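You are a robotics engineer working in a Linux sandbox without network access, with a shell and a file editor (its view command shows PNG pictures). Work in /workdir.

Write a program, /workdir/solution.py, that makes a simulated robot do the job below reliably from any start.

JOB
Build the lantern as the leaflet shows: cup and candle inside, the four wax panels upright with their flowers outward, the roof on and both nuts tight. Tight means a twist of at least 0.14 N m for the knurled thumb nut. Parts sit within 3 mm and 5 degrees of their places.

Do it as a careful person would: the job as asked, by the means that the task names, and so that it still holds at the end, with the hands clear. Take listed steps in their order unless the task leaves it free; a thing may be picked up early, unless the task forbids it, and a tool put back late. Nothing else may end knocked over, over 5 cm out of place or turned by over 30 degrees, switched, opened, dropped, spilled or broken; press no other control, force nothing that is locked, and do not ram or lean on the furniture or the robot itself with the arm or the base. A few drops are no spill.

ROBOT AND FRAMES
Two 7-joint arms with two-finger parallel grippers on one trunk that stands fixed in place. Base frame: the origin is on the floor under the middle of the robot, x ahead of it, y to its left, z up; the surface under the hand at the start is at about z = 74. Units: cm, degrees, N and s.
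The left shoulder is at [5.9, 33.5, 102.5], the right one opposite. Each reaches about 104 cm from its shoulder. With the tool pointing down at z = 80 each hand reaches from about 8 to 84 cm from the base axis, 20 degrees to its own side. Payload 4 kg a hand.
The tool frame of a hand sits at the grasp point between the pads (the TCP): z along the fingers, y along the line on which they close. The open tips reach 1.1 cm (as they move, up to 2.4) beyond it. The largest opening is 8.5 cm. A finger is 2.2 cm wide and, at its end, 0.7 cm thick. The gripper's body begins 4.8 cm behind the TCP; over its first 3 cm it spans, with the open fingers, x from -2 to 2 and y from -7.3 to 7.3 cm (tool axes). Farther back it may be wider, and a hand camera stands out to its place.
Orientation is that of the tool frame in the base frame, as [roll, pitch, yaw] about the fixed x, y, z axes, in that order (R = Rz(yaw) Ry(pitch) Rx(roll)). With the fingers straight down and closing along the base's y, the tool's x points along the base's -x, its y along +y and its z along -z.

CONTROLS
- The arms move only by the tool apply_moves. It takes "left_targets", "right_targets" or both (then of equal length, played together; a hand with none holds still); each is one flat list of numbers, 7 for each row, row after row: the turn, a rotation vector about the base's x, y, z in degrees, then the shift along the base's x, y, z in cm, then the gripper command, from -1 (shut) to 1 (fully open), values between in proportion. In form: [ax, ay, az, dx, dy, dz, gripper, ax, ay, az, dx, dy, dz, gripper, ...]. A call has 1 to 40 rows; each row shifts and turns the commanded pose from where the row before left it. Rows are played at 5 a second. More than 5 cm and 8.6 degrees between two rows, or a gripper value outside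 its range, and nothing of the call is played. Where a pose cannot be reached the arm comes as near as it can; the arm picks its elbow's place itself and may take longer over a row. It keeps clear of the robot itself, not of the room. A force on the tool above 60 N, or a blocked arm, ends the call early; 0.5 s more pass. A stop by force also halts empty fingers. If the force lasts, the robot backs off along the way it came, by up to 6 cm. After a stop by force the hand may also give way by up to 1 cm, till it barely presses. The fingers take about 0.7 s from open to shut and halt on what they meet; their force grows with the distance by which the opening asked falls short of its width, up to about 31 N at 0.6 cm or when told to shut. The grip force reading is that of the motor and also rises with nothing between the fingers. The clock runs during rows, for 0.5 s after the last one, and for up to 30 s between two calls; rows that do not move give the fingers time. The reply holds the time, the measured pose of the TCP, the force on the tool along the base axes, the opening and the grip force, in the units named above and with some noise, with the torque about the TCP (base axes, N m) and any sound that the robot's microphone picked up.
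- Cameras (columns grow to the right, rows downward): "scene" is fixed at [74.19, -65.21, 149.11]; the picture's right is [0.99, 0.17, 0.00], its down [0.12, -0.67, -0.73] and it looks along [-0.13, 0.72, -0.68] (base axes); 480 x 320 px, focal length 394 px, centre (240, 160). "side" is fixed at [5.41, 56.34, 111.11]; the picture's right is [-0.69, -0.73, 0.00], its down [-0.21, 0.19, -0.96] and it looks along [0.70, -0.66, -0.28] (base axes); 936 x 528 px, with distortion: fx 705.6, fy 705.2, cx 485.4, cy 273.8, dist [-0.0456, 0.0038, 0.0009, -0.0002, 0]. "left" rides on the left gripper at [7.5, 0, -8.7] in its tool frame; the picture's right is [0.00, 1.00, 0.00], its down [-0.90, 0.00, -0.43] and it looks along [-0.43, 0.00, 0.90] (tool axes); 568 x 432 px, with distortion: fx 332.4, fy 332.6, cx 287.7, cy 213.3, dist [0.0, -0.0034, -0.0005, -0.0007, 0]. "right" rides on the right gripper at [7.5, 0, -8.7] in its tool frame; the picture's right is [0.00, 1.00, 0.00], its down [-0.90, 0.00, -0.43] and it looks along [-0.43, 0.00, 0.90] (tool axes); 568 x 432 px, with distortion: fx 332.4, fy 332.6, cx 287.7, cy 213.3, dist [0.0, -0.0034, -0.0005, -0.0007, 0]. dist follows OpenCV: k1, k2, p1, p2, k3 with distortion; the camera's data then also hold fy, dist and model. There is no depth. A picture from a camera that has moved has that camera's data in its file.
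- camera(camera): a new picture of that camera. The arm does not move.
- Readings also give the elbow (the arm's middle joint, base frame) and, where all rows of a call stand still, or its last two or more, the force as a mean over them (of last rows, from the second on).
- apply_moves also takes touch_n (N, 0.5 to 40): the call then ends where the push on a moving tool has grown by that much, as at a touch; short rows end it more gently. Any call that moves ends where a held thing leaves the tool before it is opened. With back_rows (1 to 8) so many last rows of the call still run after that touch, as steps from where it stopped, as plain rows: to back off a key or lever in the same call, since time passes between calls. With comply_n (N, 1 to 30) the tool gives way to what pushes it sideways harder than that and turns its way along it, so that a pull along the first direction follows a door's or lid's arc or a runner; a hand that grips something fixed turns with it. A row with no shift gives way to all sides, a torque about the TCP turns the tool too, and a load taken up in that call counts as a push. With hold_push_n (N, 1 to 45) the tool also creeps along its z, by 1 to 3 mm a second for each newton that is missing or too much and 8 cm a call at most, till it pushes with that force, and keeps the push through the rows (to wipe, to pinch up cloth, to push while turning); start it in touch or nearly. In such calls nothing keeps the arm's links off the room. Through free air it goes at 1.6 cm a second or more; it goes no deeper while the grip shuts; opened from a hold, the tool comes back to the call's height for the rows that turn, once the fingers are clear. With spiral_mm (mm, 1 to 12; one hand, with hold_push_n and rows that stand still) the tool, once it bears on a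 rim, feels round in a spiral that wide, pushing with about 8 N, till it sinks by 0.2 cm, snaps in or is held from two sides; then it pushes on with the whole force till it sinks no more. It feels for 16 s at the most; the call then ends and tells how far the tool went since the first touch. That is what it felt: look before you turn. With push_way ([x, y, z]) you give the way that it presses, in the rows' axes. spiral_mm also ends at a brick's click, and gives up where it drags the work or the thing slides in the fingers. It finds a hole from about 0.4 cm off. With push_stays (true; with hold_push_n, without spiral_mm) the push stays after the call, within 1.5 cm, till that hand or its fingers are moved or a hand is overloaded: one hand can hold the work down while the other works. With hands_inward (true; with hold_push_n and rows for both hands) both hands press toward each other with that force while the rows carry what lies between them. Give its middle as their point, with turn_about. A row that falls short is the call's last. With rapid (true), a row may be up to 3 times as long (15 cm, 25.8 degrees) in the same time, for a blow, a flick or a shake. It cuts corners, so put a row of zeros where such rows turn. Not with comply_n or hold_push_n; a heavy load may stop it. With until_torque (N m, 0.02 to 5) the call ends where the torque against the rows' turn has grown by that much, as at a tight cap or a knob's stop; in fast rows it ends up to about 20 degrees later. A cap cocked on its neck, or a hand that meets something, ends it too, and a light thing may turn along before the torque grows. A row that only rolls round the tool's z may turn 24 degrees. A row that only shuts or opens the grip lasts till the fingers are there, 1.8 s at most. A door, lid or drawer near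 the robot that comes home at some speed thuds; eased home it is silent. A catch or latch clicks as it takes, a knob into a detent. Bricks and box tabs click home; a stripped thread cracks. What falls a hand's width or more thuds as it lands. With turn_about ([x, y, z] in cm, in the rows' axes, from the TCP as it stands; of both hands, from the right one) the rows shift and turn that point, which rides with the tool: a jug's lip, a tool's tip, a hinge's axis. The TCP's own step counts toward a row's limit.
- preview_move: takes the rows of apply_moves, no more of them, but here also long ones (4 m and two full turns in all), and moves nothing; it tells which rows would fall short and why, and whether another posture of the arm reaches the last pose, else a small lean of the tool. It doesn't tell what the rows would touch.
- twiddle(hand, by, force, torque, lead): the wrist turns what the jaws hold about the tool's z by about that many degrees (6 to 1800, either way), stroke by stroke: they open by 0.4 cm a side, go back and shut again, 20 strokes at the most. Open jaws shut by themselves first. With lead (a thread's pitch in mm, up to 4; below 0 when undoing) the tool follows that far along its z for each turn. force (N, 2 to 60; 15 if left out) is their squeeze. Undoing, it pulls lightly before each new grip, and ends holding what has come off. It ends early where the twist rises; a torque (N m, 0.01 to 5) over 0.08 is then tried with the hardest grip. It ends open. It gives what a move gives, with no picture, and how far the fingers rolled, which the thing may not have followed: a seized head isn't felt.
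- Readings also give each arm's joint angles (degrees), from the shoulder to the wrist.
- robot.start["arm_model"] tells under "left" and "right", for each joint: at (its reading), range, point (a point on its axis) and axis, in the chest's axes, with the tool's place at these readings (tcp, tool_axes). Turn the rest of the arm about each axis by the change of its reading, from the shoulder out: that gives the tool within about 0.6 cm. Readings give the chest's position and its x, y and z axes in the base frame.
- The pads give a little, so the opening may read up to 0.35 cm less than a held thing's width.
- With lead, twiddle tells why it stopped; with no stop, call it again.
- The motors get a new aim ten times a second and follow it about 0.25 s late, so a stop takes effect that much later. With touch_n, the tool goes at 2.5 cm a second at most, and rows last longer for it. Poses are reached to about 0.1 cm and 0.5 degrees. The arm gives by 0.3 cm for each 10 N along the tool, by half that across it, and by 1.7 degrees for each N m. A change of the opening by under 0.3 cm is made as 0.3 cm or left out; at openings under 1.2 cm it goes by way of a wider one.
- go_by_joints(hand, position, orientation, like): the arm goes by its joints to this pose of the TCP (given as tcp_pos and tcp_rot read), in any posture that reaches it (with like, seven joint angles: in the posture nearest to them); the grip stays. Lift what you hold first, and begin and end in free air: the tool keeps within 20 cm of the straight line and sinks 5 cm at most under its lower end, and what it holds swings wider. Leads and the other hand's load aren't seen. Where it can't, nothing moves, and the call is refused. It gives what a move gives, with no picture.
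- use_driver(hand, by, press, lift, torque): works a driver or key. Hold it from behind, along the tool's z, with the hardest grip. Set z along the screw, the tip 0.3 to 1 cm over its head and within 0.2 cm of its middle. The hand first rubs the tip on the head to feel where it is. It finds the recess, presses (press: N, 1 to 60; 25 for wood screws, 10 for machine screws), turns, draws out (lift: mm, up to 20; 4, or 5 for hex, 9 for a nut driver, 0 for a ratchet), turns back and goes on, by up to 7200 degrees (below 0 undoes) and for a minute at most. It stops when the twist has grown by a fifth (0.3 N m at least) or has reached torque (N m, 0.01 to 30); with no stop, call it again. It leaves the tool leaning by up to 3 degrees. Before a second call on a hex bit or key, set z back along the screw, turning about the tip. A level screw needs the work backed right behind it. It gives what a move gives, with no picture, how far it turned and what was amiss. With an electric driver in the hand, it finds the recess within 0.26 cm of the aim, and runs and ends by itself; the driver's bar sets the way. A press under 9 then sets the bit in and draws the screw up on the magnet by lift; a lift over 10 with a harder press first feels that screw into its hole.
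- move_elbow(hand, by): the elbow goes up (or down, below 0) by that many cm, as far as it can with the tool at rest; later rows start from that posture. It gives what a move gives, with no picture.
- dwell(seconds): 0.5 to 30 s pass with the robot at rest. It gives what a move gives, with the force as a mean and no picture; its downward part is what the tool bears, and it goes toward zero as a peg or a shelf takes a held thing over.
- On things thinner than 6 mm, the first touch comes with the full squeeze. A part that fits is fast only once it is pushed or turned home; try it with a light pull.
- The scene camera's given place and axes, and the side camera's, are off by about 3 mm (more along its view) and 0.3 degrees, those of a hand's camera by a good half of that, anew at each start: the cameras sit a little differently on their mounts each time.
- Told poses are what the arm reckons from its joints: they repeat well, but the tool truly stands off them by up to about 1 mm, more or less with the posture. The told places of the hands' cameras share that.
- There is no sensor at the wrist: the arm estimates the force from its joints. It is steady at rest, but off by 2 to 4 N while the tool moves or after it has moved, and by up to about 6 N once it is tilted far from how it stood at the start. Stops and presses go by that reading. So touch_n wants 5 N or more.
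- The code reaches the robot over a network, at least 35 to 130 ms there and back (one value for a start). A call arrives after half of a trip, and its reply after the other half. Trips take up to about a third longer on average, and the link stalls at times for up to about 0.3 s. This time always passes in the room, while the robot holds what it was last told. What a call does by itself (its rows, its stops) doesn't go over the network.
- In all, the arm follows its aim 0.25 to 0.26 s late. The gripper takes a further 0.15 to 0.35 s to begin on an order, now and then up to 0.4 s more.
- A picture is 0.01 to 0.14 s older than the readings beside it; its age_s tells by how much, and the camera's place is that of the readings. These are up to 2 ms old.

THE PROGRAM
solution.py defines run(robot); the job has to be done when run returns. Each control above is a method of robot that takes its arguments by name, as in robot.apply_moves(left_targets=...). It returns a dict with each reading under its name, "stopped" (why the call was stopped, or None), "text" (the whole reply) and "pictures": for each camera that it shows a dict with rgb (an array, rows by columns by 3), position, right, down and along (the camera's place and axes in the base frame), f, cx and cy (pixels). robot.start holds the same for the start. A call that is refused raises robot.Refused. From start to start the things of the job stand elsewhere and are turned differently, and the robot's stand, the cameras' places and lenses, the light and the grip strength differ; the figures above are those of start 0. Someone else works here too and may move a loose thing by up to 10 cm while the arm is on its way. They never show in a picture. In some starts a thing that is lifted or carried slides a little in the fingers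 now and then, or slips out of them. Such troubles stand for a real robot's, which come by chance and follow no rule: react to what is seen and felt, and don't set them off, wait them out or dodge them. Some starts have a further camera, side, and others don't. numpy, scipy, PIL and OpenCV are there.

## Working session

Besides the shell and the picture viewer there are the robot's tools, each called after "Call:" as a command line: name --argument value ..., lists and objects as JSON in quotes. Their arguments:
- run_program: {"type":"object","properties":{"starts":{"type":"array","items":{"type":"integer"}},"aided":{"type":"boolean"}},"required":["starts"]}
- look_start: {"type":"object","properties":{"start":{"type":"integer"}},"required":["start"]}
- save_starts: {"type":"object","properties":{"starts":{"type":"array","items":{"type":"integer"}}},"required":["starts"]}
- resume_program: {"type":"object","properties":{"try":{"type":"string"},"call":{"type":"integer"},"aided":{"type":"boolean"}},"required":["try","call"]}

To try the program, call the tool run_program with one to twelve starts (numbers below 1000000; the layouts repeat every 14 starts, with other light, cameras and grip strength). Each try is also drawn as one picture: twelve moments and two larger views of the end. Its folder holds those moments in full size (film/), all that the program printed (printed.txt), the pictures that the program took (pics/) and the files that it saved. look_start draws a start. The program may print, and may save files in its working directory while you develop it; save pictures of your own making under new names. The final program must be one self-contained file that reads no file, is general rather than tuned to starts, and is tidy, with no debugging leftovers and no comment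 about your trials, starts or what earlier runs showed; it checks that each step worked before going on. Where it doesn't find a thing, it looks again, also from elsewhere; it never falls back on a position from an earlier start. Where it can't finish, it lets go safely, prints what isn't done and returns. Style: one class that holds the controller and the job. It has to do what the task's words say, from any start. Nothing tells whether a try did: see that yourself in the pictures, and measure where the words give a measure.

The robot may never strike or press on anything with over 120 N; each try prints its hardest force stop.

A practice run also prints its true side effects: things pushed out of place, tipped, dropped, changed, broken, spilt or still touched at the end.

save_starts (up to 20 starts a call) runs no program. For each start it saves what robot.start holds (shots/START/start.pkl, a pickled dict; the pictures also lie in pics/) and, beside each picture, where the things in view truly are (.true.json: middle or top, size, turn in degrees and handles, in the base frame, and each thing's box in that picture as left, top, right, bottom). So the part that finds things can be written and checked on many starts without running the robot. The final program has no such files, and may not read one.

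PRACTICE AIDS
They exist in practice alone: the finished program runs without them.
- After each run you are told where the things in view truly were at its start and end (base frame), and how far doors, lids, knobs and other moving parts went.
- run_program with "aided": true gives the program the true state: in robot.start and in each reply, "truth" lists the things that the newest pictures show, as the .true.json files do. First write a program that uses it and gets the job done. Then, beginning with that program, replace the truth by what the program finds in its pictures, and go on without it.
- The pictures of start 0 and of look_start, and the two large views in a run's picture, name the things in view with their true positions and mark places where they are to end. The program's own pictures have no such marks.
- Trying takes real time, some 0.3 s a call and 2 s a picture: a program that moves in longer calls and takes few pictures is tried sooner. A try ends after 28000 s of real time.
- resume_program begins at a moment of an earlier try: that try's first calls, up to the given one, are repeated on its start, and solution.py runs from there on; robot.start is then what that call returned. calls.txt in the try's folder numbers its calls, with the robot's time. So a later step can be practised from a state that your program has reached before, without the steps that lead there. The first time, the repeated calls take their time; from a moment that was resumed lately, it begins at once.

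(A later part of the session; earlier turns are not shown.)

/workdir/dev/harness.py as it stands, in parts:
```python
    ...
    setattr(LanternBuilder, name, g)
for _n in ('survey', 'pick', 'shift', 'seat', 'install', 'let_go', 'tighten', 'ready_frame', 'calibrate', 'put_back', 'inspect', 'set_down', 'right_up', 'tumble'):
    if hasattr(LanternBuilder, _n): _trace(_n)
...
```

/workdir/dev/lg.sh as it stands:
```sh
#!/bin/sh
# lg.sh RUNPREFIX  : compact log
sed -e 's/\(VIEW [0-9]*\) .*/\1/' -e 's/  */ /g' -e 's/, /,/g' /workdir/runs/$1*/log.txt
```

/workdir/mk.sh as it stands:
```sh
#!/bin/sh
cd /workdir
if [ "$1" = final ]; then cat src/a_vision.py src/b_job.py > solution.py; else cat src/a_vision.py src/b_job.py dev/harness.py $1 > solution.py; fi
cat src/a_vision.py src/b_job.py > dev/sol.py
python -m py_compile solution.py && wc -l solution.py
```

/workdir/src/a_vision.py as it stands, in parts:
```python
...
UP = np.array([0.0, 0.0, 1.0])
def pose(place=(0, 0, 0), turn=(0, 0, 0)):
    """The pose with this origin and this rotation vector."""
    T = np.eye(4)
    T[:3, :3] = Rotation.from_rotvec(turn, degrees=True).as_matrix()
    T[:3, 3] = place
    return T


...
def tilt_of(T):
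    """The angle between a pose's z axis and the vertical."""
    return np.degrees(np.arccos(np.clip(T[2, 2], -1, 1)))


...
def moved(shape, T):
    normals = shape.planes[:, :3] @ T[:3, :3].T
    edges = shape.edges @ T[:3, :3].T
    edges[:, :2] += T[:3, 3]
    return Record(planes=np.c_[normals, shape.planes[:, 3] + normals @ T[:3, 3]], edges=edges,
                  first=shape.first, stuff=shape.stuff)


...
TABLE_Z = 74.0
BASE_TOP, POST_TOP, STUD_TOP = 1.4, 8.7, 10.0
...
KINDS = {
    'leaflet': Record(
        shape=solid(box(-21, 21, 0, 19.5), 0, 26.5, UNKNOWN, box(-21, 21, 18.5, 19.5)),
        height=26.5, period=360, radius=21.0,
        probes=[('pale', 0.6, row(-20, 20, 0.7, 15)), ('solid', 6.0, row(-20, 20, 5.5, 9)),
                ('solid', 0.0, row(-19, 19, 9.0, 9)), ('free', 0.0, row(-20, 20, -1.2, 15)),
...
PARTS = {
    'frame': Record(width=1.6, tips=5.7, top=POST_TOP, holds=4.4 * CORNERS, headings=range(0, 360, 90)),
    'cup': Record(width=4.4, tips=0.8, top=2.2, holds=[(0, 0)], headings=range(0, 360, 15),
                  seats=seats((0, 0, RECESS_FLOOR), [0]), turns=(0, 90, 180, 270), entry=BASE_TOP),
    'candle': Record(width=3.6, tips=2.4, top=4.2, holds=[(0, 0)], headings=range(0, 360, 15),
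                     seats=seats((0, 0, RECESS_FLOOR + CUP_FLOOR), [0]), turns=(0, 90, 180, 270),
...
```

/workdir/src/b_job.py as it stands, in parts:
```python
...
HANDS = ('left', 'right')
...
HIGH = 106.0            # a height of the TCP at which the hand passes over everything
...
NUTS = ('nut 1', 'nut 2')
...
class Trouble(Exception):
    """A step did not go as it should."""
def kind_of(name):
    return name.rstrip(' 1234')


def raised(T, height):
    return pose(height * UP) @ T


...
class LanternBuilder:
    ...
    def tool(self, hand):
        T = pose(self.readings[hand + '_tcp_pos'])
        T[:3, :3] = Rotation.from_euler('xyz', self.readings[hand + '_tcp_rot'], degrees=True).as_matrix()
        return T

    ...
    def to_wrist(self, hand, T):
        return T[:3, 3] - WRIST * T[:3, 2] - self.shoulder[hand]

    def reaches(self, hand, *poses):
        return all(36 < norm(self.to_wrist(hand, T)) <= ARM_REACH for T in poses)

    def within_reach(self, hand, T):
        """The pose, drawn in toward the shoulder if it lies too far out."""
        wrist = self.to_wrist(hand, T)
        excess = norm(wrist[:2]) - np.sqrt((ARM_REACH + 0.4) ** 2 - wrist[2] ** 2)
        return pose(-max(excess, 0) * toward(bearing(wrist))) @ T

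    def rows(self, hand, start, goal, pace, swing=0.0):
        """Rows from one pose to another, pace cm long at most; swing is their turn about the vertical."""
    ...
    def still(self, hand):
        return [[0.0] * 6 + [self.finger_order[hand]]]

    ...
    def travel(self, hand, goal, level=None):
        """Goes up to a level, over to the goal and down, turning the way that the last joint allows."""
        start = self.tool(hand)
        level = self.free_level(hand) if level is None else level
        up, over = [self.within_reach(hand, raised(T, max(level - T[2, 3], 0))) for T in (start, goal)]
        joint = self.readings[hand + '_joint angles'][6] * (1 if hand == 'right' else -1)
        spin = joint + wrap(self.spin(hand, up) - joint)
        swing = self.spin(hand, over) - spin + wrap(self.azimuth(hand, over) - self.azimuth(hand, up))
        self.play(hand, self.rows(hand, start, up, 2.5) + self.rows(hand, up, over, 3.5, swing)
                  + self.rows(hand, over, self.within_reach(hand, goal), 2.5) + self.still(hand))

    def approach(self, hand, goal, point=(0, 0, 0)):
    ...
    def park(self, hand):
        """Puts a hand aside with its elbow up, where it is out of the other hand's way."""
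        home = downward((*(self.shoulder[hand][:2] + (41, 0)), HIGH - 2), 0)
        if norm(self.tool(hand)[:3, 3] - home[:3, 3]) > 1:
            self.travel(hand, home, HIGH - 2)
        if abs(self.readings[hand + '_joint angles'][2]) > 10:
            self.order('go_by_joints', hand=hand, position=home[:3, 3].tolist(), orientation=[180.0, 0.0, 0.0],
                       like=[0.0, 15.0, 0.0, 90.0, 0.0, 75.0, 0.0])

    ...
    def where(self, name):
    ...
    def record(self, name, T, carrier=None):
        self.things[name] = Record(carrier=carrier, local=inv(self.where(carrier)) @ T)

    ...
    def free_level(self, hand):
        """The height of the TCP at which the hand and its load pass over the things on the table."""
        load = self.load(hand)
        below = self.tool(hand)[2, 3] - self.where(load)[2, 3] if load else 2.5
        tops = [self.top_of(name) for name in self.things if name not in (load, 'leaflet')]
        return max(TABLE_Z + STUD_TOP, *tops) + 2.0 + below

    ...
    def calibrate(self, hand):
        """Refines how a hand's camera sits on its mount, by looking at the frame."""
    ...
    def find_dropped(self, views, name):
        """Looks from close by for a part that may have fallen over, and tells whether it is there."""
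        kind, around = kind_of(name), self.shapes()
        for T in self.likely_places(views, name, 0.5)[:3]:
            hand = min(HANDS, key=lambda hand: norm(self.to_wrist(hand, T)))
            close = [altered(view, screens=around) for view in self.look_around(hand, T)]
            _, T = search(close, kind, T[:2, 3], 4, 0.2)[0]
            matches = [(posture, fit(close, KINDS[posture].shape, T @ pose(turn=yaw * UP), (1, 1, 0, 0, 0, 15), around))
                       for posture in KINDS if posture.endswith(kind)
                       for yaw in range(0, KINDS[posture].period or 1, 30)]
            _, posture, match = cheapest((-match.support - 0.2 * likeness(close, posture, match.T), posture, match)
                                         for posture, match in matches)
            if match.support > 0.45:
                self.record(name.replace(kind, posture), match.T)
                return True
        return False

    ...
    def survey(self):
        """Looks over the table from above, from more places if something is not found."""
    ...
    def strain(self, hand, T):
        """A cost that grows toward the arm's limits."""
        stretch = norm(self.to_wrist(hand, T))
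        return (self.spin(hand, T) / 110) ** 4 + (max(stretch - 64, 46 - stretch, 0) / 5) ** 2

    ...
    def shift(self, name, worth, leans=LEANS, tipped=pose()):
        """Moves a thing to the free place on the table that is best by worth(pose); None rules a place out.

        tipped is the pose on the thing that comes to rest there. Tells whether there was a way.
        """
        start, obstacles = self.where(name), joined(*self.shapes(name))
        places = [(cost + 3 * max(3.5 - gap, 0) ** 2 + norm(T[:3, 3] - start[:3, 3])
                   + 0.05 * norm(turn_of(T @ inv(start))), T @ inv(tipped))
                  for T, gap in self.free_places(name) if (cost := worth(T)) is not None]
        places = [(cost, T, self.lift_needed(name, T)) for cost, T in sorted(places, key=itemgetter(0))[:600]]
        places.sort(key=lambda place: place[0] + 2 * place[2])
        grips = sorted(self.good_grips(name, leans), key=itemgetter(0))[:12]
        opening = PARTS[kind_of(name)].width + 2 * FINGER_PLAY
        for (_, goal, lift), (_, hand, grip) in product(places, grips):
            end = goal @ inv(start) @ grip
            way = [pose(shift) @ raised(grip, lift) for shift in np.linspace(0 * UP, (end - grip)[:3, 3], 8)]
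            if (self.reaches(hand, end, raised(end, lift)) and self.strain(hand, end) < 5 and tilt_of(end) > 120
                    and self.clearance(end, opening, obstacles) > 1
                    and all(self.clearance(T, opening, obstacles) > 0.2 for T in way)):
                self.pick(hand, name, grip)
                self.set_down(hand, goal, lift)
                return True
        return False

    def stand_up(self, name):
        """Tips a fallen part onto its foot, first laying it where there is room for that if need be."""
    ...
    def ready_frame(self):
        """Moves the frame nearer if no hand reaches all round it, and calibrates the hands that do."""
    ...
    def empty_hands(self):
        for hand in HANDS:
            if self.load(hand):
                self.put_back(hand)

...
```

```bash
cd /workdir && sed -i 's/self.strain(hand, end) < 5/self.strain(hand, end) < 3/' src/b_job.py && sed -i "s/'set_down', 'right_up', 'tumble')/'set_down', 'stand_up', 'find_dropped')/" dev/harness.py && cat > dev/exp_tip.py <<'E'


def _knock(b, name, shape_turn, part):
    """dev: tips a part the wrong way, to make a fallen one"""
    k = kind_of(name); K = KINDS[k]
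    length = {'nut': 2.06, 'candle': 3.6, 'toppled nut': 1.7}[k]; height = {'nut': 1.7, 'candle': 4.2, 'toppled nut': 2.06}[k]
    T0 = b.things.pop(name).local
    for yaw in ((0, 30, -30, 60, -60, 90, -90) if not K.period else (0,)):
        T = T0 @ pose(turn=180 * UP) if K.period else pose(T0[:3, 3], (yaw - 10) * UP)
        KINDS['fake'] = Record(shape=moved(K.shape, pose(turn=(180 if K.period else 0) * UP)), height=K.height, period=360, radius=K.radius, probes=K.probes,
                               after='done', tipped=pose((length / 2, 0, height / 2), (0, -90, 0)))
        KINDS['done'] = Record(shape=moved(KINDS['fake'].shape, inv(KINDS['fake'].tipped)), height=length, period=360, radius=2)
        PARTS['fake'] = part
        b.record('fake', T)
        b.stand_up('fake'); b.things.pop('done'); return


def _build(self):
    self.survey(); self.ready_frame()
    for h in HANDS:
        if h not in self.calibrated: self.calibrate(h)
    near = min(NUTS, key=lambda n: self.where(n)[0, 3])
    _knock(self, near, 0, Record(width=2.08, tips=0.45, top=1.3, holds=[(0, 0)], headings=(0, 180)))
    self.next_parts = lambda: list(NUTS); self.origin['nut'] = None
    self.survey(); print(1, [n for n in self.things if 'nut' in n])
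    name = next(n for n in self.things if 'toppled' in n)
    _knock(self, name, 180, Record(width=2.08, tips=0.35, top=2.0, holds=[(-0.5, 0)], headings=(0, 180)))
    self.survey(); print(2, [n for n in self.things if 'nut' in n])
    for n in list(self.things): self.stand_up(n)
    self.survey(); print(3, [n for n in self.things if 'nut' in n])
    self.next_parts = lambda: ['candle']; self.origin['candle'] = None
    _knock(self, 'candle', 0, Record(width=3.6, tips=1.2, top=3.0, holds=[(0, 0)], headings=(0, 180)))
    self.survey(); print(4, [n for n in self.things if 'candle' in n])
    for n in list(self.things): self.stand_up(n)
    self.survey(); print(5, [n for n in self.things if 'candle' in n])
LanternBuilder.build = _build
E
./mk.sh dev/exp_tip.py
```

```text
1495 solution.py
```

Call:
run_program --starts '[2,5]' --aided true

```text
start 2: the program ran to its end; ended at 188 s after 83 calls; force stops 0; side effects: none; picture: runs/016_start2/film.png
truly, at the start (base frame, cm): lantern frame middle [56.0, 0.9, 79.0], turned 135.0 degrees; candle cup middle [62.3, 18.0, 75.1], turned 93.0 degrees; votive candle middle [54.0, -15.1, 76.7], turned 150.0 degrees; flower wax panel middle [39.8, 2.4, 78.2], turned -39.0 degrees; flower wax panel middle [42.8, 6.2, 78.2], turned -39.0 degrees; flower wax panel middle [45.8, 9.9, 78.2], turned -39.0 degrees; flower wax panel middle [48.8, 13.7, 78.2], turned -39.0 degrees; lantern roof middle [70.8, -4.2, 76.3], turned -139.0 degrees; knurled thumb nut middle [59.5, 26.9, 74.8], turned 136.0 degrees; knurled thumb nut middle [65.1, 5.2, 74.8], turned 59.0 degrees; slotted panel block middle [44.3, 8.0, 75.0], turned -39.0 degrees
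truly, at the end (base frame, cm): lantern frame middle [56.0, 0.9, 79.0], turned 135.0 degrees; candle cup middle [62.3, 18.0, 75.1], turned 93.0 degrees; votive candle middle [54.0, -15.1, 76.7], turned 150.0 degrees; flower wax panel middle [39.8, 2.4, 78.2], turned -39.0 degrees; flower wax panel middle [42.8, 6.2, 78.2], turned -39.0 degrees; flower wax panel middle [45.8, 9.9, 78.2], turned -39.0 degrees; flower wax panel middle [48.8, 13.7, 78.2], turned -39.0 degrees; lantern roof middle [70.8, -4.2, 76.3], turned -139.0 degrees; knurled thumb nut middle [66.9, 38.1, 75.1], turned -53.0 degrees; knurled thumb nut middle [65.1, 5.2, 74.8], turned 59.0 degrees; slotted panel block middle [44.3, 8.0, 75.0], turned -39.0 degrees; lantern leaflet middle [89.9, 16.9, 87.3], turned -41.0 degrees
1 ['nut 1', 'toppled nut 2']
, *a, **k)
             ~^^^^^^^^^^^^^^^
  File "solution.py", line 1211, in shift
    self.pick(hand, name, grip)
    ~~~~~~~~~^^^^^^^^^^^^^^^^^^
  File "solution.py", line 1421, in g
    try: r = f(self, *a, **k)
             ~^^^^^^^^^^^^^^^
  File "solution.py", line 1158, in pick
    raise Trouble(f'the {name} is no longer where it was')
<run_path>.Trouble: the fake is no longer where it was

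start 5: the program ran to its end; ended at 86 s after 40 calls; force stops 0; side effects: none; picture: runs/016_start5/film.png
truly, at the start (base frame, cm): lantern frame middle [58.8, -5.4, 79.0], turned 166.0 degrees; candle cup middle [74.8, -13.4, 75.1], turned -21.0 degrees; votive candle middle [81.3, -10.0, 76.7], turned 125.0 degrees; flower wax panel middle [42.1, 5.1, 78.2], turned -62.0 degrees; flower wax panel middle [46.4, 7.4, 78.2], turned -62.0 degrees; flower wax panel middle [50.6, 9.6, 78.2], turned -62.0 degrees; flower wax panel middle [54.9, 11.8, 78.2], turned -62.0 degrees; lantern roof middle [70.9, -33.4, 76.3], turned -38.0 degrees; knurled thumb nut middle [57.7, -21.9, 74.8], turned 84.0 degrees; knurled thumb nut middle [36.5, -2.3, 74.8], turned 171.0 degrees; slotted panel block middle [48.5, 8.5, 75.0], turned -62.0 degrees; lantern leaflet middle [86.3, 10.6, 87.3], turned -41.0 degrees
truly, at the end (base frame, cm): lantern frame middle [58.8, -5.4, 79.0], turned 166.0 degrees; candle cup middle [74.8, -13.4, 75.1], turned -21.0 degrees; votive candle middle [81.3, -10.0, 76.7], turned 125.0 degrees; flower wax panel middle [42.1, 5.1, 78.2], turned -62.0 degrees; flower wax panel middle [46.4, 7.4, 78.2], turned -62.0 degrees; flower wax panel middle [50.6, 9.6, 78.2], turned -62.0 degrees; flower wax panel middle [54.9, 11.8, 78.2], turned -62.0 degrees; lantern roof middle [70.9, -33.4, 76.3], turned -38.0 degrees; knurled thumb nut middle [57.7, -21.9, 74.8], turned 84.0 degrees; knurled thumb nut middle [36.5, -2.3, 74.8], turned 171.0 degrees; slotted panel block middle [48.5, 8.5, 75.0], turned -62.0 degrees
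ry: r = f(self, *a, **k)
             ~^^^^^^^^^^^^^^^
  File "solution.py", line 1211, in shift
    self.pick(hand, name, grip)
    ~~~~~~~~~^^^^^^^^^^^^^^^^^^
  File "solution.py", line 1421, in g
    try: r = f(self, *a, **k)
             ~^^^^^^^^^^^^^^^
  File "solution.py", line 1168, in pick
    raise Trouble(f'the fingers missed the {name}')
<run_path>.Trouble: the fingers missed the fake
```

```bash
cd /workdir && sed -e 's/\(VIEW [0-9]*\) .*roof[^ ]* [^ ]* [^ ]*/\1/' -e 's/block.*//' -e 's/  */ /g' -e 's/, /,/g' runs/016_start2/log.txt | sed -n '/> stand_up fake/,$p' | grep -v "fit \(frame\|block\|roof\|cup\|candle\)\|flowers" | cut -c1-200 | head -120; echo; dev/lg.sh 016_start5 | sed -n '/> stand_up fake/,$p' | head -24 | cut -c1-220
```

```text
 > stand_up fake
 > shift fake fn [55] <[1.03 0. 0.85] y0.0 t90.0>
 < shift False
 > shift fake fn [0]
 > pick left fake <[59.53 27.05 76.84] y-10.0 t0.0>
 #27 apply r n28 t76.2 p[46.83,-33.4,104.0] r[-179.7,0.1,0.0] F[-0.3,-0.5,2.9] w8.5 g0.1 J3,7 -7.7,-0.9 
 #28 apply l n11 t78.9 p[59.55,27.06,81.05] r[179.9,0.4,-9.8] F[0.3,-0.6,0.3] w8.5 g0.1 J3,7 1.3,4.7 
 #29 apply l n1 t80.4 p[59.55,27.07,81.07] r[179.9,0.4,-9.8] F[0.3,-0.7,0.4] w3.67 g0.0 J3,7 1.3,4.7 
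 #30 VIEW 10 nut[59.5,26.9,74.8]y136 nut[65.1,5.2,74.8]y59 
 fit fake sup 0.94 n 56 d [ 0.07 -0.09 0. ] r [-0. 0. -0.27] -> <[59.59 26.96 74. ] y-10.3 t0.0>
 #31 apply l n2 t81.5 p[59.6,26.92,79.57] r[-179.7,0.1,-10.3] F[-1.3,-1.7,0.2] w3.67 g0.1 J3,7 1.3,4.6 
 #32 VIEW 11 nut[59.5,26.9,74.8]y136 nut[65.1,5.2,74.8]y59 
 fit fake sup 0.93 n 58 d [-0.02 0.02 0. ] r [-0. 0. -0.4] -> <[59.57 26.98 74. ] y-10.7 t0.0>
 #33 apply l n4 t82.9 p[59.53,26.98,77.74] r[179.9,-0.3,-10.8] F[-0.6,-0.4,-0.8] w3.67 g0.0 J3,7 0.8,5.5 
 #34 apply l n1 t83.6 p[59.58,26.97,77.22] r[179.9,-0.3,-10.8] F[-1.5,-1.0,0.0] w3.67 g0.1 J3,7 0.8,5.5 
 #35 apply l n1 t84.4 p[59.52,26.99,76.87] r[179.9,-0.3,-10.8] F[-0.4,-0.7,-0.8] w3.67 g0.0 J3,7 0.8,5.5 
 #36 apply l n1 t85.7 p[59.52,27.0,76.88] r[179.9,-0.3,-10.8] F[-0.4,-0.7,-0.7] w2.07 g41.9 J3,7 0.8,5.5 
 > set_down left <[63. 28. 74.] y-55.0 t0.0> 1.50
 #37 apply l n9 t88.1 p[62.98,27.99,78.34] r[179.7,-0.3,-54.7] F[-0.5,0.6,-1.3] w2.07 g41.9 J3,7 -10.9,42.6 L<[63. 27.94 75.46] y-54.7 t0.3>
 #38 apply l n8 t90.2 p[62.99,28.1,76.88] r[-179.8,-0.3,-55.3] F[-2.6,0.2,4.6] w2.07 g41.5 J3,7 -10.6,42.7 L<[63.03 28.06 74. ] y-55.3 t0.2>
 > let_go left fake
 #39 apply l n1 t91.8 p[62.98,28.1,76.88] r[-179.9,-0.3,-55.2] F[-1.0,-0.1,-0.4] w3.67 g0.0 J3,7 -10.6,42.6 
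 #40 apply l n6 t93.5 p[62.95,28.1,80.86] r[-179.8,-0.3,-55.2] F[-1.4,-0.1,-1.4] w3.67 g0.1 J3,7 -11.2,43.1 
 < shift True
 > shift fake fn [55] <[1.03 0. 0.85] y0.0 t90.0>
 > pick left fake <[62.1 29.29 76.39] y-55.0 t55.0>
 #41 apply l n16 t98.1 p[60.08,32.19,78.82] r[-179.7,-55.0,-55.5] F[0.0,0.9,1.2] w3.67 g0.2 J3,7 -55.3,102.9 
 #42 VIEW 12 nut[63.0,28.1,74.8]y92 nut[65.1,5.2,74.8]y59 
 fit fake sup 0.93 n 56 d [-0.03 0.12 0. ] r [-0. 0. 0.23] -> <[62.97 28.12 74. ] y-54.8 t0.0>
 #43 apply l n2 t99.1 p[60.77,31.13,77.93] r[-179.7,-54.9,-55.0] F[-0.3,2.1,-0.5] w3.67 g0.0 J3,7 -55.3,102.8 
 #44 VIEW 13 nut[63.0,28.1,74.8]y92 nut[65.1,5.2,74.8]y59 
 fit fake sup 0.90 n 56 d [ 0.01 -0.01 0. ] r [-0. 0. 0.09] -> <[62.98 28.11 74. ] y-54.7 t0.0>
 #45 apply l n4 t100.5 p[61.73,30.03,76.84] r[179.5,-54.9,-54.3] F[-0.7,1.9,-0.5] w3.67 g0.1 J3,7 -54.9,102.4 
 #46 apply l n1 t101.3 p[61.83,29.68,76.63] r[179.5,-54.9,-54.3] F[-1.1,0.6,-1.0] w3.67 g0.2 J3,7 -54.9,102.3 
 #47 apply l n1 t102.0 p[62.11,29.45,76.43] r[179.5,-54.9,-54.3] F[-1.0,0.4,-1.4] w3.67 g0.1 J3,7 -54.8,102.3 
 #48 apply l n1 t102.8 p[62.05,29.28,76.43] r[179.5,-54.9,-54.3] F[-1.1,0.1,-1.6] w3.67 g0.1 J3,7 -54.9,102.2 
 #49 apply l n1 t103.5 p[62.07,29.45,76.41] r[179.5,-54.9,-54.3] F[-0.8,0.6,-1.7] w3.67 g0.1 J3,7 -54.8,102.2 
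 #50 apply l n1 t104.9 p[62.08,29.46,76.43] r[179.5,-54.9,-54.3] F[-0.8,0.7,-1.4] w2.07 g41.8 J3,7 -54.8,102.3 
 > set_down left <[60.51 28.7 75.03] y-55.0 t90.0> 11.50
 #51 apply l n19 t109.2 p[61.98,26.68,88.12] r[-179.8,34.9,-54.9] F[-1.8,0.4,0.2] w2.07 g42.3 J3,7 2.4,39.3 L<[60.59 28.67 86.49] y-15.5 t89.8>
 #52 apply l n28 t115.4 p[61.98,26.65,76.71] r[-179.9,35.1,-54.8] F[-1.9,-0.5,6.3] w2.07 g41.8 J3,7 2.1,35.0 L<[60.58 28.64 75.09] y35.9 t90.0>
 > let_go left fake
 #53 apply l n1 t117.1 p[61.97,26.66,76.7] r[-179.9,35.0,-54.9] F[-0.7,-0.7,1.0] w3.67 g0.1 J3,7 2.1,35.0 
 #54 apply l n6 t118.9 p[63.3,24.66,79.89] r[-179.9,35.0,-54.9] F[-0.3,-0.8,1.7] w3.67 g0.0 J3,7 2.3,36.9 
 < shift True
 > survey
 #55 apply l n24 t121.6 p[60.64,25.53,98.28] r[-179.8,34.9,-55.0] F[-0.5,-1.4,0.9] w3.67 g0.1 J3,7 33.1,51.9 
 TEXT left hand out of reach,approached as far as the arm can: row 8 (row 8: joint 6 at its end (1 is at the shoulder); short by 0.9 cm and 0.0 degrees)
 #56 go_by l n0 t125.0 p[47.37,32.66,103.99] r[-179.9,-0.1,-0.1] F[-1.2,-0.3,-0.3] w3.67 g0.0 J3,7 0.4,-0.2 
 #57 apply l n1 t126.8 p[47.38,32.65,103.99] r[-179.9,-0.1,-0.1] F[-1.1,-0.3,-0.4] w8.5 g0.1 J3,7 0.4,-0.2 
 #58 apply l n9 t129.1 p[52.4,13.04,106.03] r[179.8,-12.0,-22.9] F[0.0,0.2,-0.3] w8.5 g0.1 J3,7 -9.3,-3.0 
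 #59 VIEW 14 nut[61.7,28.4,75.0]y35t90 nut[65.1,5.2,74.8]y59 
 #60 apply l n9 t131.5 p[73.02,11.08,105.95] r[-180.0,-25.0,-18.1] F[-0.1,-0.2,1.3] w8.5 g0.0 J3,7 -6.0,-2.4 
 #61 VIEW 15 nut[61.7,28.4,75.0]y35t90 nut[65.1,5.2,74.8]y59 leaflet[89.9,16.9,87.3]y-41 
 #62 apply l n13 t134.7 p[47.37,32.59,103.97] r[-179.9,-0.1,-0.1] F[1.1,-0.4,-0.5] w8.5 g0.1 J3,7 -0.7,-0.6 
 #63 apply r n9 t137.1 p[54.17,-14.02,105.99] r[179.7,-11.8,21.6] F[-1.3,-1.7,3.2] w8.5 g0.0 J3,7 -15.9,-5.5 
 #64 VIEW 16 nut[61.7,28.4,75.0]y35t90 nut[65.1,5.2,74.8]y59 
 #65 apply r n11 t139.9 p[79.37,-13.87,105.98] r[-179.9,-25.0,15.3] F[1.4,0.6,2.6] w8.5 g0.0 J3,7 -10.7,-2.1 
 #66 VIEW 17 nut[61.7,28.4,75.0]y35t90 nut[65.1,5.2,74.8]y59 
 fit 
 > find_dropped 4 recs nut 1
 #67 apply r n14 t144.8 p[46.9,-33.56,104.06] r[-179.9,-0.1,0.2] F[1.6,0.4,1.8] w8.5 g0.1 J3,7 -7.5,-0.8 
 #68 apply l n22 t149.8 p[65.25,5.27,91.02] r[179.9,0.3,-144.7] F[-1.1,-0.1,0.2] w8.5 g0.1 J3,7 -29.5,108.9 
 #69 VIEW 18 nut[61.7,28.4,75.0]y35t90 nut[65.1,5.2,74.8]y59 
 #70 apply l n18 t154.0 p[65.25,5.29,91.01] r[-179.9,-0.1,-25.2] F[-1.3,0.7,0.1] w8.5 g0.1 J3,7 -7.0,-2.4 
 #71 VIEW 19 nut[61.7,28.4,75.0]y35t90 nut[65.1,5.2,74.8]y59 
 #72 apply l n19 t158.4 p[65.25,5.14,91.03] r[179.8,0.0,95.0] F[-1.2,0.8,0.8] w8.5 g0.1 J3,7 16.2,-114.1 
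 #73 VIEW 20 nut[61.7,28.4,75.0]y35t90 nut[65.1,5.2,74.8]y59 
 fit nut sup 0.84 n 158 d [-0.03 0.09 -0. ] r [ 0. 0. -5.09] -> <[65.17 5.29 74. ] y-5.1 t0.0>
 fit toppled nut sup 0.61 n 156 d [ 0.03 0.09 -0. ] r [-0. 0. 1.03] -> <[65.23 5.29 74. ] y1.0 t0.0>
 fit toppled nut sup 0.56 n 160 d [ 0.04 0.1 -0. ] r [ 0. -0. -1.98] -> <[65.24 5.3 74. ] y28.0 t0.0>
 fit toppled nut sup 0.53 n 157 d [-0.01 0.15 -0. ] r [ 0. 0. -2.24] -> <[65.19 5.35 74. ] y57.8 t0.0>
 fit toppled nut sup 0.64 n 158 d [-0.03 0.16 -0. ] r [ 0. -0. -5.1] -> <[65.17 5.36 74. ] y84.9 t0.0>
 fit toppled nut sup 0.57 n 171 d [-0.07 0.16 -0. ] r [ 0. 0. -0.48] -> <[65.13 5.36 74. ] y119.5 t0.0>
 fit toppled nut sup 0.57 n 156 d [-0.12 0.15 -0. ] r [0. 0. 2.52] -> <[65.08 5.35 74. ] y152.5 t0.0>
 fit toppled nut sup 0.60 n 157 d [-0.1 0.09 -0. ] r [-0. 0. 4.66] -> <[65.1 5.29 74. ] y-175.3 t0.0>
 fit toppled nut sup 0.61 n 154 d [-0.09 0.05 -0. ] r [-0. 0. -1.12] -> <[65.11 5.25 74. ] y-151.1 t0.0>
 fit toppled nut sup 0.59 n 156 d [-0.06 0. -0. ] r [-0. 0. -1.15] -> <[65.14 5.2 74. ] y-121.2 t0.0>
 fit toppled nut sup 0.58 n 161 d [-0.02 0.02 -0. ] r [-0. -0. 0.36] -> <[65.18 5.22 74. ] y-89.6 t0.0>
 fit toppled nut sup 0.58 n 158 d [ 0. 0.01 -0. ] r [0. 0. 0.28] -> <[65.2 5.21 74. ] y-59.7 t0.0>
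 fit toppled nut sup 0.59 n 153 d [0.03 0.05 0. ] r [0. 0. 3.23] -> <[65.23 5.25 74. ] y-26.8 t0.0>
 fit upturned nut sup 0.66 n 148 d [-0.02 0.1 0. ] r [-0. -0. 0.22] -> <[65.18 5.3 74. ] y0.2 t0.0>
 fit upturned nut sup 0.66 n 148 d [-0.02 0.1 0. ] r [-0. -0. 1.77] -> <[65.18 5.3 74. ] y31.8 t0.0>
 fit upturned nut sup 0.67 n 148 d [-0.03 0.1 0. ] r [-0. -0. 1.86] -> <[65.17 5.3 74. ] y61.9 t0.0>
 fit upturned nut sup 0.66 n 148 d [-0.02 0.1 0. ] r [-0. -0. 0.21] -> <[65.18 5.3 74. ] y90.2 t0.0>
 fit upturned nut sup 0.66 n 148 d [-0.02 0.1 0. ] r [-0. -0. 1.58] -> <[65.18 5.3 74. ] y121.6 t0.0>
 fit upturned nut sup 0.67 n 148 d [-0.03 0.1 0. ] r [-0. -0. 1.78] -> <[65.17 5.3 74. ] y151.8 t0.0>
 fit upturned nut sup 0.66 n 148 d [-0.02 0.1 0. ] r [-0. -0. 0.22] -> <[65.18 5.3 74. ] y-179.8 t0.0>
 fit upturned nut sup 0.66 n 148 d [-0.02 0.1 0. ] r [-0. -0. 1.57] -> <[65.18 5.3 74. ] y-148.4 t0.0>
 fit upturned nut sup 0.67 n 148 d [-0.03 0.1 0. ] r [-0. -0. 1.86] -> <[65.17 5.3 74. ] y-118.1 t0.0>
 fit upturned nut sup 0.66 n 148 d [-0.02 0.1 0. ] r [-0. -0. 0.22] -> <[65.18 5.3 74. ] y-89.8 t0.0>
 fit upturned nut sup 0.66 n 148 d [-0.02 0.1 0. ] r [-0. -0. 1.57] -> <[65.18 5.3 74. ] y-58.4 t0.0>
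 fit upturned nut sup 0.67 n 148 d [-0.03 0.1 0. ] r [-0. -0. 1.86] -> <[65.17 5.3 74. ] y-28.1 t0.0>
 < find_dropped True
 > find_dropped 4 recs nut 2
 #74 apply l n31 t167.2 p[61.61,28.39,91.02] r[-179.7,0.0,-124.4] F[-0.5,-0.6,0.9] w8.5 g0.0 J3,7 -35.5,101.6 
 #75 VIEW 21 nut[61.7,28.4,75.0]y35t90 nut[65.1,5.2,74.8]y59 
 #76 apply l n19 t171.6 p[61.61,28.35,91.07] r[179.8,0.0,-4.5] F[-0.7,0.0,-0.4] w8.5 g0.0 J3,7 -6.9,-3.5 
 #77 VIEW 22 nut[61.7,28.4,75.0]y35t90 nut[65.1,5.2,74.8]y59 
 #78 apply l n19 t176.0 p[61.58,28.36,91.02] r[-179.8,0.1,115.5] F[0.1,-1.3,-0.7] w8.5 g0.0 J3,7 23.4,-108.2 
 #79 VIEW 23 nut[61.7,28.4,75.0]y35t90 nut[65.1,5.2,74.8]y59 
 fit nut sup 0.55 n 155 d [-0.05 -0.11 -0. ] r [-0. -0. -1.72] -> <[61.75 28.29 74. ] y-1.7 t0.0>
 fit toppled nut sup 0.39 n 154 d [ 0.01 -0.07 -0. ] r [ 0. 0. -7.28] -> <[61.81 28.33 74. ] y-7.3 t0.0>
 fit toppled nut sup 0.51 n 158 d [-0.05 -0. -0. ] r [ -0. 0. -13.76] -> <[61.75 28.4 74. ] y16.2 t0.0>
 fit toppled nut sup 0.43 n 159 d [ 0. 0.01 -0. ] r [-0. -0. 9.98] -> <[61.8 28.41 74. ] y70.0 t0.0>
 fit toppled nut sup 0.48 n 155 d [-0.02 -0.04 -0. ] r [-0. -0. 3.37] -> <[61.78 28.36 74. ] y93.4 t0.0>
 fit toppled nut sup 0.74 n 158 d [-0.17 0.05 -0. ] r [0. 0. 5.21] -> <[61.63 28.45 74. ] y125.2 t0.0>
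 fit toppled nut sup 0.75 n 158 d [-0.17 0.05 -0. ] r [ 0. 0. -24.54] -> <[61.63 28.45 74. ] y125.5 t0.0>
 fit toppled nut sup 0.47 n 164 d [-0.15 -0.11 -0. ] r [ 0. 0. -10.9] -> <[61.65 28.29 74. ] y169.1 t0.0>
 fit toppled nut sup 0.49 n 156 d [-0.13 -0.16 -0. ] r [-0. 0. 10.91] -> <[61.67 28.24 74. ] y-139.1 t0.0>
 fit toppled nut sup 0.51 n 154 d [-0.16 -0.03 -0. ] r [ 0. -0. -5.61] -> <[61.64 28.37 74. ] y-125.6 t0.0>
 fit toppled nut sup 0.49 n 160 d [-0.12 -0.15 -0. ] r [-0. 0. 10.45] -> <[61.68 28.25 74. ] y-79.6 t0.0>
 fit toppled nut sup 0.37 n 163 d [-0.11 -0.02 -0. ] r [0. 0. 2.63] -> <[61.69 28.38 74. ] y-57.4 t0.0>
 fit toppled nut sup 0.47 n 155 d [-0.02 -0.1 -0. ] r [-0. -0. -1.46] -> <[61.78 28.3 74. ] y-31.5 t0.0>
 fit upturned nut sup 0.45 n 149 d [-0.07 -0.03 0. ] r [-0. -0. 1.89] -> <[61.73 28.37 74. ] y1.9 t0.0>
 fit upturned nut sup 0.45 n 145 d [-0.05 -0.04 0. ] r [-0. -0. 0.27] -> <[61.75 28.36 74. ] y30.3 t0.0>
 fit upturned nut sup 0.47 n 146 d [-0.05 -0.04 0. ] r [-0. -0. 0.13] -> <[61.75 28.36 74. ] y60.1 t0.0>
 fit upturned nut sup 0.45 n 149 d [-0.07 -0.03 0. ] r [-0. -0. 1.88] -> <[61.73 28.37 74. ] y91.9 t0.0>
 fit upturned nut sup 0.45 n 145 d [-0.05 -0.04 0. ] r [-0. -0. 0.29] -> <[61.75 28.36 74. ] y120.3 t0.0>
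 fit upturned nut sup 0.47 n 146 d [-0.05 -0.04 0. ] r [-0. -0. 0.12] -> <[61.75 28.36 74. ] y150.1 t0.0>

 > stand_up fake
 > shift fake fn [55] <[1.03 0. 0.85] y0.0 t90.0>
 > pick right fake <[35.06 -2.08 76.39] y-10.0 t55.0>
 #26 apply l n20 t68.9 p[46.84,33.57,103.98] r[180.0,-0.4,0.1] F[-1.4,0.1,-0.1] w8.52 g0.0 J3,7 -6.3,-0.7 
 #27 apply r n18 t74.1 p[31.58,-1.45,78.82] r[-179.8,-54.7,-10.5] F[0.4,-2.4,1.5] w8.52 g0.1 J3,7 3.4,-173.7 
 #28 apply r n1 t75.5 p[31.58,-1.46,78.84] r[-179.8,-54.7,-10.5] F[0.5,-2.5,1.5] w3.64 g0.0 J3,7 3.4,-173.6 
 #29 VIEW 10
 fit fake sup 0.89 n 56 d [-0.12 0.06 0. ] r [-0. 0. 0.23] -> <[36.49 -2.29 74. ] y-9.8 t0.0>
 #30 apply r n2 t76.7 p[32.74,-1.6,78.01] r[-179.9,-54.8,-9.5] F[-1.3,-1.7,0.6] w3.64 g0.0 J3,7 6.6,-175.5 
 #31 VIEW 11
 fit fake sup 0.87 n 56 d [ 0.01 -0.01 0. ] r [0. 0. 0.11] -> <[36.5 -2.3 74. ] y-9.7 t0.0>
 #32 apply r n4 t77.8 p[33.11,-1.68,77.78] r[-179.9,-54.8,-9.5] F[-0.8,-0.5,0.6] w3.64 g0.0 J3,7 9.1,-175.5 
 TEXT right hand out of reach,approached as far as the arm can: row 2 (row 2: the arm would meet the robot's body; short by 0.5 cm and 0.0 degrees)
 #33 apply r n1 t78.5 p[33.11,-1.68,77.79] r[-179.9,-54.8,-9.6] F[-0.8,-0.4,0.6] w3.64 g0.1 J3,7 9.1,-175.5 
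 TEXT right hand out of reach,approached as far as the arm can: row 1 (row 1: the arm would meet the robot's body; short by 1.3 cm and 0.0 degrees)
 #34 apply r n1 t79.3 p[33.11,-1.68,77.79] r[-179.9,-54.8,-9.6] F[-0.8,-0.6,0.6] w3.64 g0.2 J3,7 9.1,-175.5 
 TEXT right hand out of reach,approached as far as the arm can: row 1 (row 1: the arm would meet the robot's body; short by 1.6 cm and 0.0 degrees)
 #35 apply r n1 t80.1 p[33.11,-1.68,77.79] r[-179.9,-54.8,-9.6] F[-0.8,-0.5,0.7] w3.64 g0.0 J3,7 9.1,-175.5 
 TEXT right hand out of reach,approached as far as the arm can: row 1 (row 1: the arm would meet the robot's body; short by 1.4 cm and 0.0 degrees)
 #36 apply r n1 t80.9 p[33.11,-1.68,77.79] r[-179.9,-54.8,-9.6] F[-0.8,-0.5,0.6] w3.64 g0.0 J3,7 9.1,-175.5 
 TEXT right hand out of reach,approached as far as the arm can: row 1 (row 1: the arm would meet the robot's body; short by 1.4 cm and 0.0 degrees)
 #37 apply r n1 t82.3 p[33.11,-1.68,77.79] r[-179.9,-54.8,-9.6] F[-0.9,-0.7,0.6] w0.0 g25.6 J3,7 9.1,-175.5 
 > let_go right fake
 #38 apply r n1 t83.7 p[33.11,-1.68,77.79] r[-179.9,-54.8,-9.6] F[-0.8,-0.6,0.6] w3.67 g0.1 J3,7 9.1,-175.5 
```

```bash
cd /workdir && sed -e 's/\(VIEW [0-9]*\) .*roof[^ ]* [^ ]* [^ ]*/\1/' -e 's/block.*//' -e 's/  */ /g' -e 's/, /,/g' runs/016_start2/log.txt | sed -n '/#79 VIEW/,$p' | grep -v "fit \(upturned\|toppled\)" | cut -c1-250 | head -24; python dev/rv.py 016_start2 21,22,23,24 4
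```

```text
 #79 VIEW 23 nut[61.7,28.4,75.0]y35t90 nut[65.1,5.2,74.8]y59 
 fit nut sup 0.55 n 155 d [-0.05 -0.11 -0. ] r [-0. -0. -1.72] -> <[61.75 28.29 74. ] y-1.7 t0.0>
 < find_dropped True
 flowers side -1 0.00 area 49
 flowers side 1 0.26 area 268
 flowers side -1 0.00 area 153
 flowers side 1 0.00 area 4
 flowers side -1 0.00 area 401
 flowers side 1 0.00 area 0
 flowers side -1 0.00 area 349
 flowers side 1 0.00 area 0
 > stand_up fake
 > shift fake fn [55] <[0.85 0. 1.03] y0.0 t90.0>
 > pick left fake <[60.64 29.85 76.29] y-54.5 t55.0>
 #80 apply l n35 t186.4 p[58.42,33.06,78.83] r[-179.8,-55.2,-54.8] F[0.0,0.7,0.0] w8.5 g0.1 J3,7 2.7,-19.4 
 #81 apply l n1 t187.8 p[58.41,33.05,78.9] r[-179.9,-55.1,-54.8] F[0.4,0.5,-0.3] w3.71 g0.1 J3,7 2.7,-19.5 
 #82 VIEW 24 nut[66.9,38.1,75.1]y-53t90 nut[65.1,5.2,74.8]y59 
 fit fake sup 0.00 n 64 d [-0. 0. 0.] r [0. 0. 0.] -> <[61.63 28.45 74. ] y-54.5 t0.0>
 ! pick: the fake is no longer where it was
 ! shift: the fake is no longer where it was
 ! stand_up: the fake is no longer where it was
Traceback (most recent call last):
 File "solution.py",line 1452,in run
 try: b.build()
```

View /tmp/a.png

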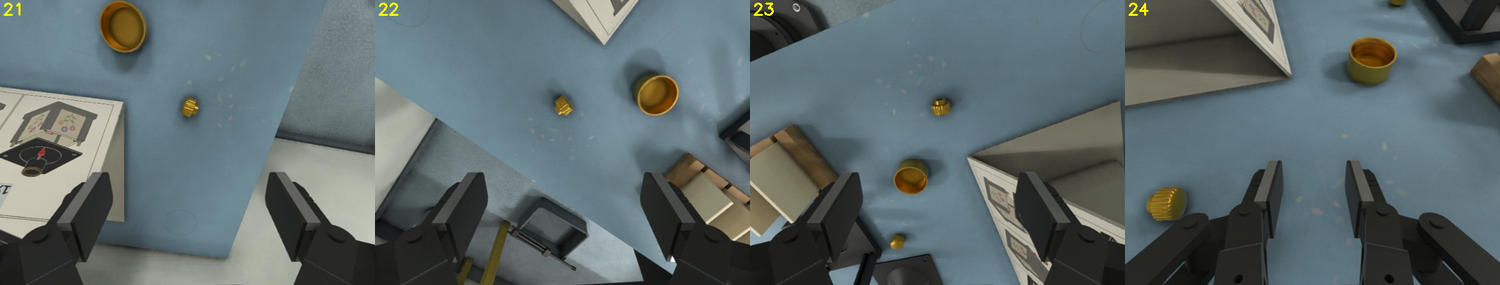

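```bash
cd /workdir && python - <<'E'
b=open('src/b_job.py').read()
def rep(s,old,new):
    assert s.count(old)==1,(s.count(old),old)
    return s.replace(old,new)
b=rep(b,'''        """A cost that grows toward the arm's limits."""
        stretch = norm(self.to_wrist(hand, T))
        return (self.spin(hand, T) / 110) ** 4 + (max(stretch - 64, 46 - stretch, 0) / 5) ** 2''','''        """A cost that grows toward the arm's limits. A hand that leans forward needs more of its last joint."""
        wrist, spin = self.to_wrist(hand, T), self.spin(hand, T) * (1 + 1.5 * max(T[2, 0], 0))
        return (spin / 110) ** 4 + (max(norm(wrist) - 64, 32 - wrist[0], 0) / 5) ** 2''')
b=rep(b,'''            if (self.reaches(hand, end, raised(end, lift)) and self.strain(hand, end) < 3 and tilt_of(end) > 120
                    and self.clearance''','''            if (self.reaches(hand, end, raised(end, lift)) and tilt_of(end) > 120
                    and max(self.strain(hand, grip), self.strain(hand, end)) < 3
                    and self.clearance''')
b=rep(b,"            self.travel(hand, home, HIGH - 2)\n","            self.travel(hand, home)\n")
b=rep(b,'''                  + self.rows(hand, over, self.within_reach(hand, goal), 2.5) + self.still(hand))
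''','''                  + self.rows(hand, over, goal, 2.5) + self.still(hand))
        if norm(self.tool(hand)[:3, 3] - goal[:3, 3]) > 2:
            raise Trouble(f'the {hand} hand did not get where it was sent')
''')
b=rep(b,'''        start = self.tool(hand)
        level = self.free_level(hand) if level is None else level
''','''        start, goal = self.tool(hand), self.within_reach(hand, goal)
        level = self.free_level(hand) if level is None else level
''')
b=rep(b,"        return max(TABLE_Z + STUD_TOP, *tops) + 2.0 + below","        return max([TABLE_Z + STUD_TOP, *tops]) + 2.0 + below")
b=rep(b,"for yaw in range(0, KINDS[posture].period or 1, 30)]","for yaw in (range(0, 360, 30) if 'toppled' in posture else [0])]")
open('src/b_job.py','w').write(b)
e=open('dev/exp_tip.py').read()
e=e[:e.index('def _build')]+'''def _build(self):
    self.survey(); self.ready_frame()
    for h in HANDS:
        if h not in self.calibrated: self.calibrate(h)
    want = [list(NUTS)]; self.next_parts = lambda: want[0]; self.origin['nut'] = self.origin['candle'] = None
    def step(label, f):
        for _ in range(3):
            try: f(); break
            except Trouble as t:
                print(label, 'trouble', t); self.empty_hands(); self.survey()
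        self.survey(); print(label, [n for n in self.things if kind_of(want[0][0]) in n])
    def up():
        for n in list(self.things): self.stand_up(n)
    def over():
        name = next((n for n in self.things if 'toppled' in n), None)
        if name: _knock(self, name, 180, Record(width=2.08, tips=0.35, top=2.0, holds=[(-0.5, 0)], headings=(0, 180)))
    step('lay', lambda: _knock(self, min((n for n in NUTS if n in self.things), key=lambda n: self.where(n)[0, 3]), 0, Record(width=2.08, tips=0.45, top=1.3, holds=[(0, 0)], headings=(0, 180))))
    step('over', over); step('up', up)
    want[0] = ['candle']
    step('lay', lambda: _knock(self, 'candle', 0, Record(width=3.6, tips=1.2, top=3.0, holds=[(0, 0)], headings=(0, 180))))
    step('up', up)
LanternBuilder.build = _build
'''
open('dev/exp_tip.py','w').write(e)
E
grep -h "out of reach" runs/015*/log.txt | cut -c1-200 | head; grep -c "out of reach" runs/015*/log.txt | tr '\n' ' '; ./mk.sh dev/exp_tip.py
```

```text
runs/015_start220/log.txt:0 runs/015_start221/log.txt:0 runs/015_start222/log.txt:0 runs/015_start223/log.txt:0 runs/015_start224/log.txt:0 runs/015_start225/log.txt:0 runs/015_start226/log.txt:0 runs/015_start227/log.txt:0 runs/015_start228/log.txt:0 runs/015_start229/log.txt:0 runs/015_start230/log.txt:0 runs/015_start231/log.txt:0 1501 solution.py
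```

Call:
run_program --starts '[2,5,7]' --aided true

```text
start 2: the program ran to its end; ended at 698 s after 326 calls; force stops 0; side effects: none; picture: runs/017_start2/film.png
truly, at the start (base frame, cm): lantern frame middle [56.0, 0.9, 79.0], turned 135.0 degrees; candle cup middle [62.3, 18.0, 75.1], turned 93.0 degrees; votive candle middle [54.0, -15.1, 76.7], turned 150.0 degrees; flower wax panel middle [39.8, 2.4, 78.2], turned -39.0 degrees; flower wax panel middle [42.8, 6.2, 78.2], turned -39.0 degrees; flower wax panel middle [45.8, 9.9, 78.2], turned -39.0 degrees; flower wax panel middle [48.8, 13.7, 78.2], turned -39.0 degrees; lantern roof middle [70.8, -4.2, 76.3], turned -139.0 degrees; knurled thumb nut middle [59.5, 26.9, 74.8], turned 136.0 degrees; knurled thumb nut middle [65.1, 5.2, 74.8], turned 59.0 degrees; slotted panel block middle [44.3, 8.0, 75.0], turned -39.0 degrees
truly, at the end (base frame, cm): lantern frame middle [56.0, 0.9, 79.0], turned 135.0 degrees; candle cup middle [62.3, 18.0, 75.1], turned 93.0 degrees; votive candle middle [63.1, -14.1, 76.7], turned -119.0 degrees; flower wax panel middle [39.8, 2.4, 78.2], turned -39.0 degrees; flower wax panel middle [42.8, 6.2, 78.2], turned -39.0 degrees; flower wax panel middle [45.8, 9.9, 78.2], turned -39.0 degrees; flower wax panel middle [48.8, 13.7, 78.2], turned -39.0 degrees; lantern roof middle [70.8, -4.2, 76.3], turned -139.0 degrees; knurled thumb nut middle [61.0, 32.9, 74.8], turned -87.0 degrees; knurled thumb nut middle [65.1, 5.2, 74.8], turned 59.0 degrees; slotted panel block middle [44.3, 8.0, 75.0], turned -39.0 degrees; lantern leaflet middle [89.9, 16.9, 87.3], turned -41.0 degrees
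lay trouble there is no way to stand the fake up
lay trouble there is no way to stand the fake up
lay trouble there is no way to stand the fake up
lay ['nut 1', 'nut 2']
over ['nut 1', 'nut 2']
up ['nut 1', 'nut 2']
lay trouble there is no way to stand the fake up
lay trouble the fake is no longer where it was
lay trouble there is no way to stand the fake up
lay ['candle']
up ['candle']

start 5: the program ran to its end; ended at 251 s after 115 calls; force stops 0; side effects: none; picture: runs/017_start5/film.png
truly, at the start (base frame, cm): lantern frame middle [58.8, -5.4, 79.0], turned 166.0 degrees; candle cup middle [74.8, -13.4, 75.1], turned -21.0 degrees; votive candle middle [81.3, -10.0, 76.7], turned 125.0 degrees; flower wax panel middle [42.1, 5.1, 78.2], turned -62.0 degrees; flower wax panel middle [46.4, 7.4, 78.2], turned -62.0 degrees; flower wax panel middle [50.6, 9.6, 78.2], turned -62.0 degrees; flower wax panel middle [54.9, 11.8, 78.2], turned -62.0 degrees; lantern roof middle [70.9, -33.4, 76.3], turned -38.0 degrees; knurled thumb nut middle [57.7, -21.9, 74.8], turned 84.0 degrees; knurled thumb nut middle [36.5, -2.3, 74.8], turned 171.0 degrees; slotted panel block middle [48.5, 8.5, 75.0], turned -62.0 degrees; lantern leaflet middle [86.3, 10.6, 87.3], turned -41.0 degrees
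truly, at the end (base frame, cm): lantern frame middle [58.8, -5.4, 79.0], turned 166.0 degrees; candle cup middle [74.8, -13.4, 75.1], turned -21.0 degrees; votive candle middle [81.3, -10.0, 76.7], turned 125.0 degrees; flower wax panel middle [42.1, 5.1, 78.2], turned -62.0 degrees; flower wax panel middle [46.4, 7.4, 78.2], turned -62.0 degrees; flower wax panel middle [50.6, 9.6, 78.2], turned -62.0 degrees; flower wax panel middle [54.9, 11.8, 78.2], turned -62.0 degrees; lantern roof middle [70.9, -33.4, 76.3], turned -38.0 degrees; knurled thumb nut middle [56.8, -21.7, 75.0], turned 101.0 degrees; knurled thumb nut middle [36.7, -2.3, 75.1], turned 163.0 degrees; slotted panel block middle [48.5, 8.5, 75.0], turned -62.0 degrees; lantern leaflet middle [86.3, 10.6, 87.3], turned -41.0 degrees
lay trouble the fake slipped out of the fingers
lay trouble something is in the way of the fake
lay trouble something is in the way of the fake
3), 0.15)], 2 * TOUCH)
    ~~~~~~~~~^^^^^^^^^^^^^^^^^^^^^^^^^^^^^^^^^^^^^^^^^^^^^^^^^^^^^^^^^^^^^^^^^^^^^^^
  File "solution.py", line 735, in feel
    return self.play(hand, rows, touch_n=force)
           ~~~~~~~~~^^^^^^^^^^^^^^^^^^^^^^^^^^^
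  File "solution.py", line 721, in play
    raise Trouble(f'the {name} slipped out of the fingers')
<run_path>.Trouble: the fake slipped out of the fingers

start 7: the program ran to its end; ended at 1076 s after 459 calls; force stops 0; side effects: none; picture: runs/017_start7/film.png
truly, at the start (base frame, cm): lantern frame middle [73.3, 15.5, 79.0], turned 173.0 degrees; candle cup middle [61.2, -9.4, 75.1], turned 131.0 degrees; votive candle middle [56.1, 6.5, 76.7], turned 137.0 degrees; flower wax panel middle [47.2, 15.6, 78.2], turned -55.0 degrees; flower wax panel middle [51.1, 18.4, 78.2], turned -55.0 degrees; flower wax panel middle [55.1, 21.2, 78.2], turned -55.0 degrees; flower wax panel middle [59.0, 23.9, 78.2], turned -55.0 degrees; lantern roof middle [86.8, -3.5, 76.3], turned -44.0 degrees; knurled thumb nut middle [92.3, 4.7, 74.8], turned -58.0 degrees; knurled thumb nut middle [69.5, -4.5, 74.8], turned 137.0 degrees; slotted panel block middle [53.1, 19.8, 75.0], turned -55.0 degrees
truly, at the end (base frame, cm): lantern frame middle [64.8, 11.6, 79.0], turned -143.0 degrees; candle cup middle [61.2, -9.4, 75.1], turned 131.0 degrees; votive candle middle [56.1, 6.5, 76.7], turned 137.0 degrees; flower wax panel middle [47.2, 15.6, 78.2], turned -55.0 degrees; flower wax panel middle [51.1, 18.4, 78.2], turned -55.0 degrees; flower wax panel middle [55.1, 21.2, 78.2], turned -55.0 degrees; flower wax panel middle [59.0, 23.9, 78.2], turned -55.0 degrees; lantern roof middle [86.8, -3.5, 76.3], turned -44.0 degrees; knurled thumb nut middle [92.3, 4.7, 74.8], turned -58.0 degrees; knurled thumb nut middle [75.1, -22.9, 74.8], turned -25.0 degrees; slotted panel block middle [53.1, 19.8, 75.0], turned -55.0 degrees; lantern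 leaflet middle [94.0, 29.1, 87.3], turned -49.0 degrees
lay ['nut 1', 'toppled nut 2']
over ['nut 1', 'nut 2']
up ['nut 1', 'nut 2']
lay trouble there is no way to stand the fake up
lay trouble there is no way to stand the fake up
lay trouble there is no way to stand the fake up
lay ['candle']
up ['candle']
```

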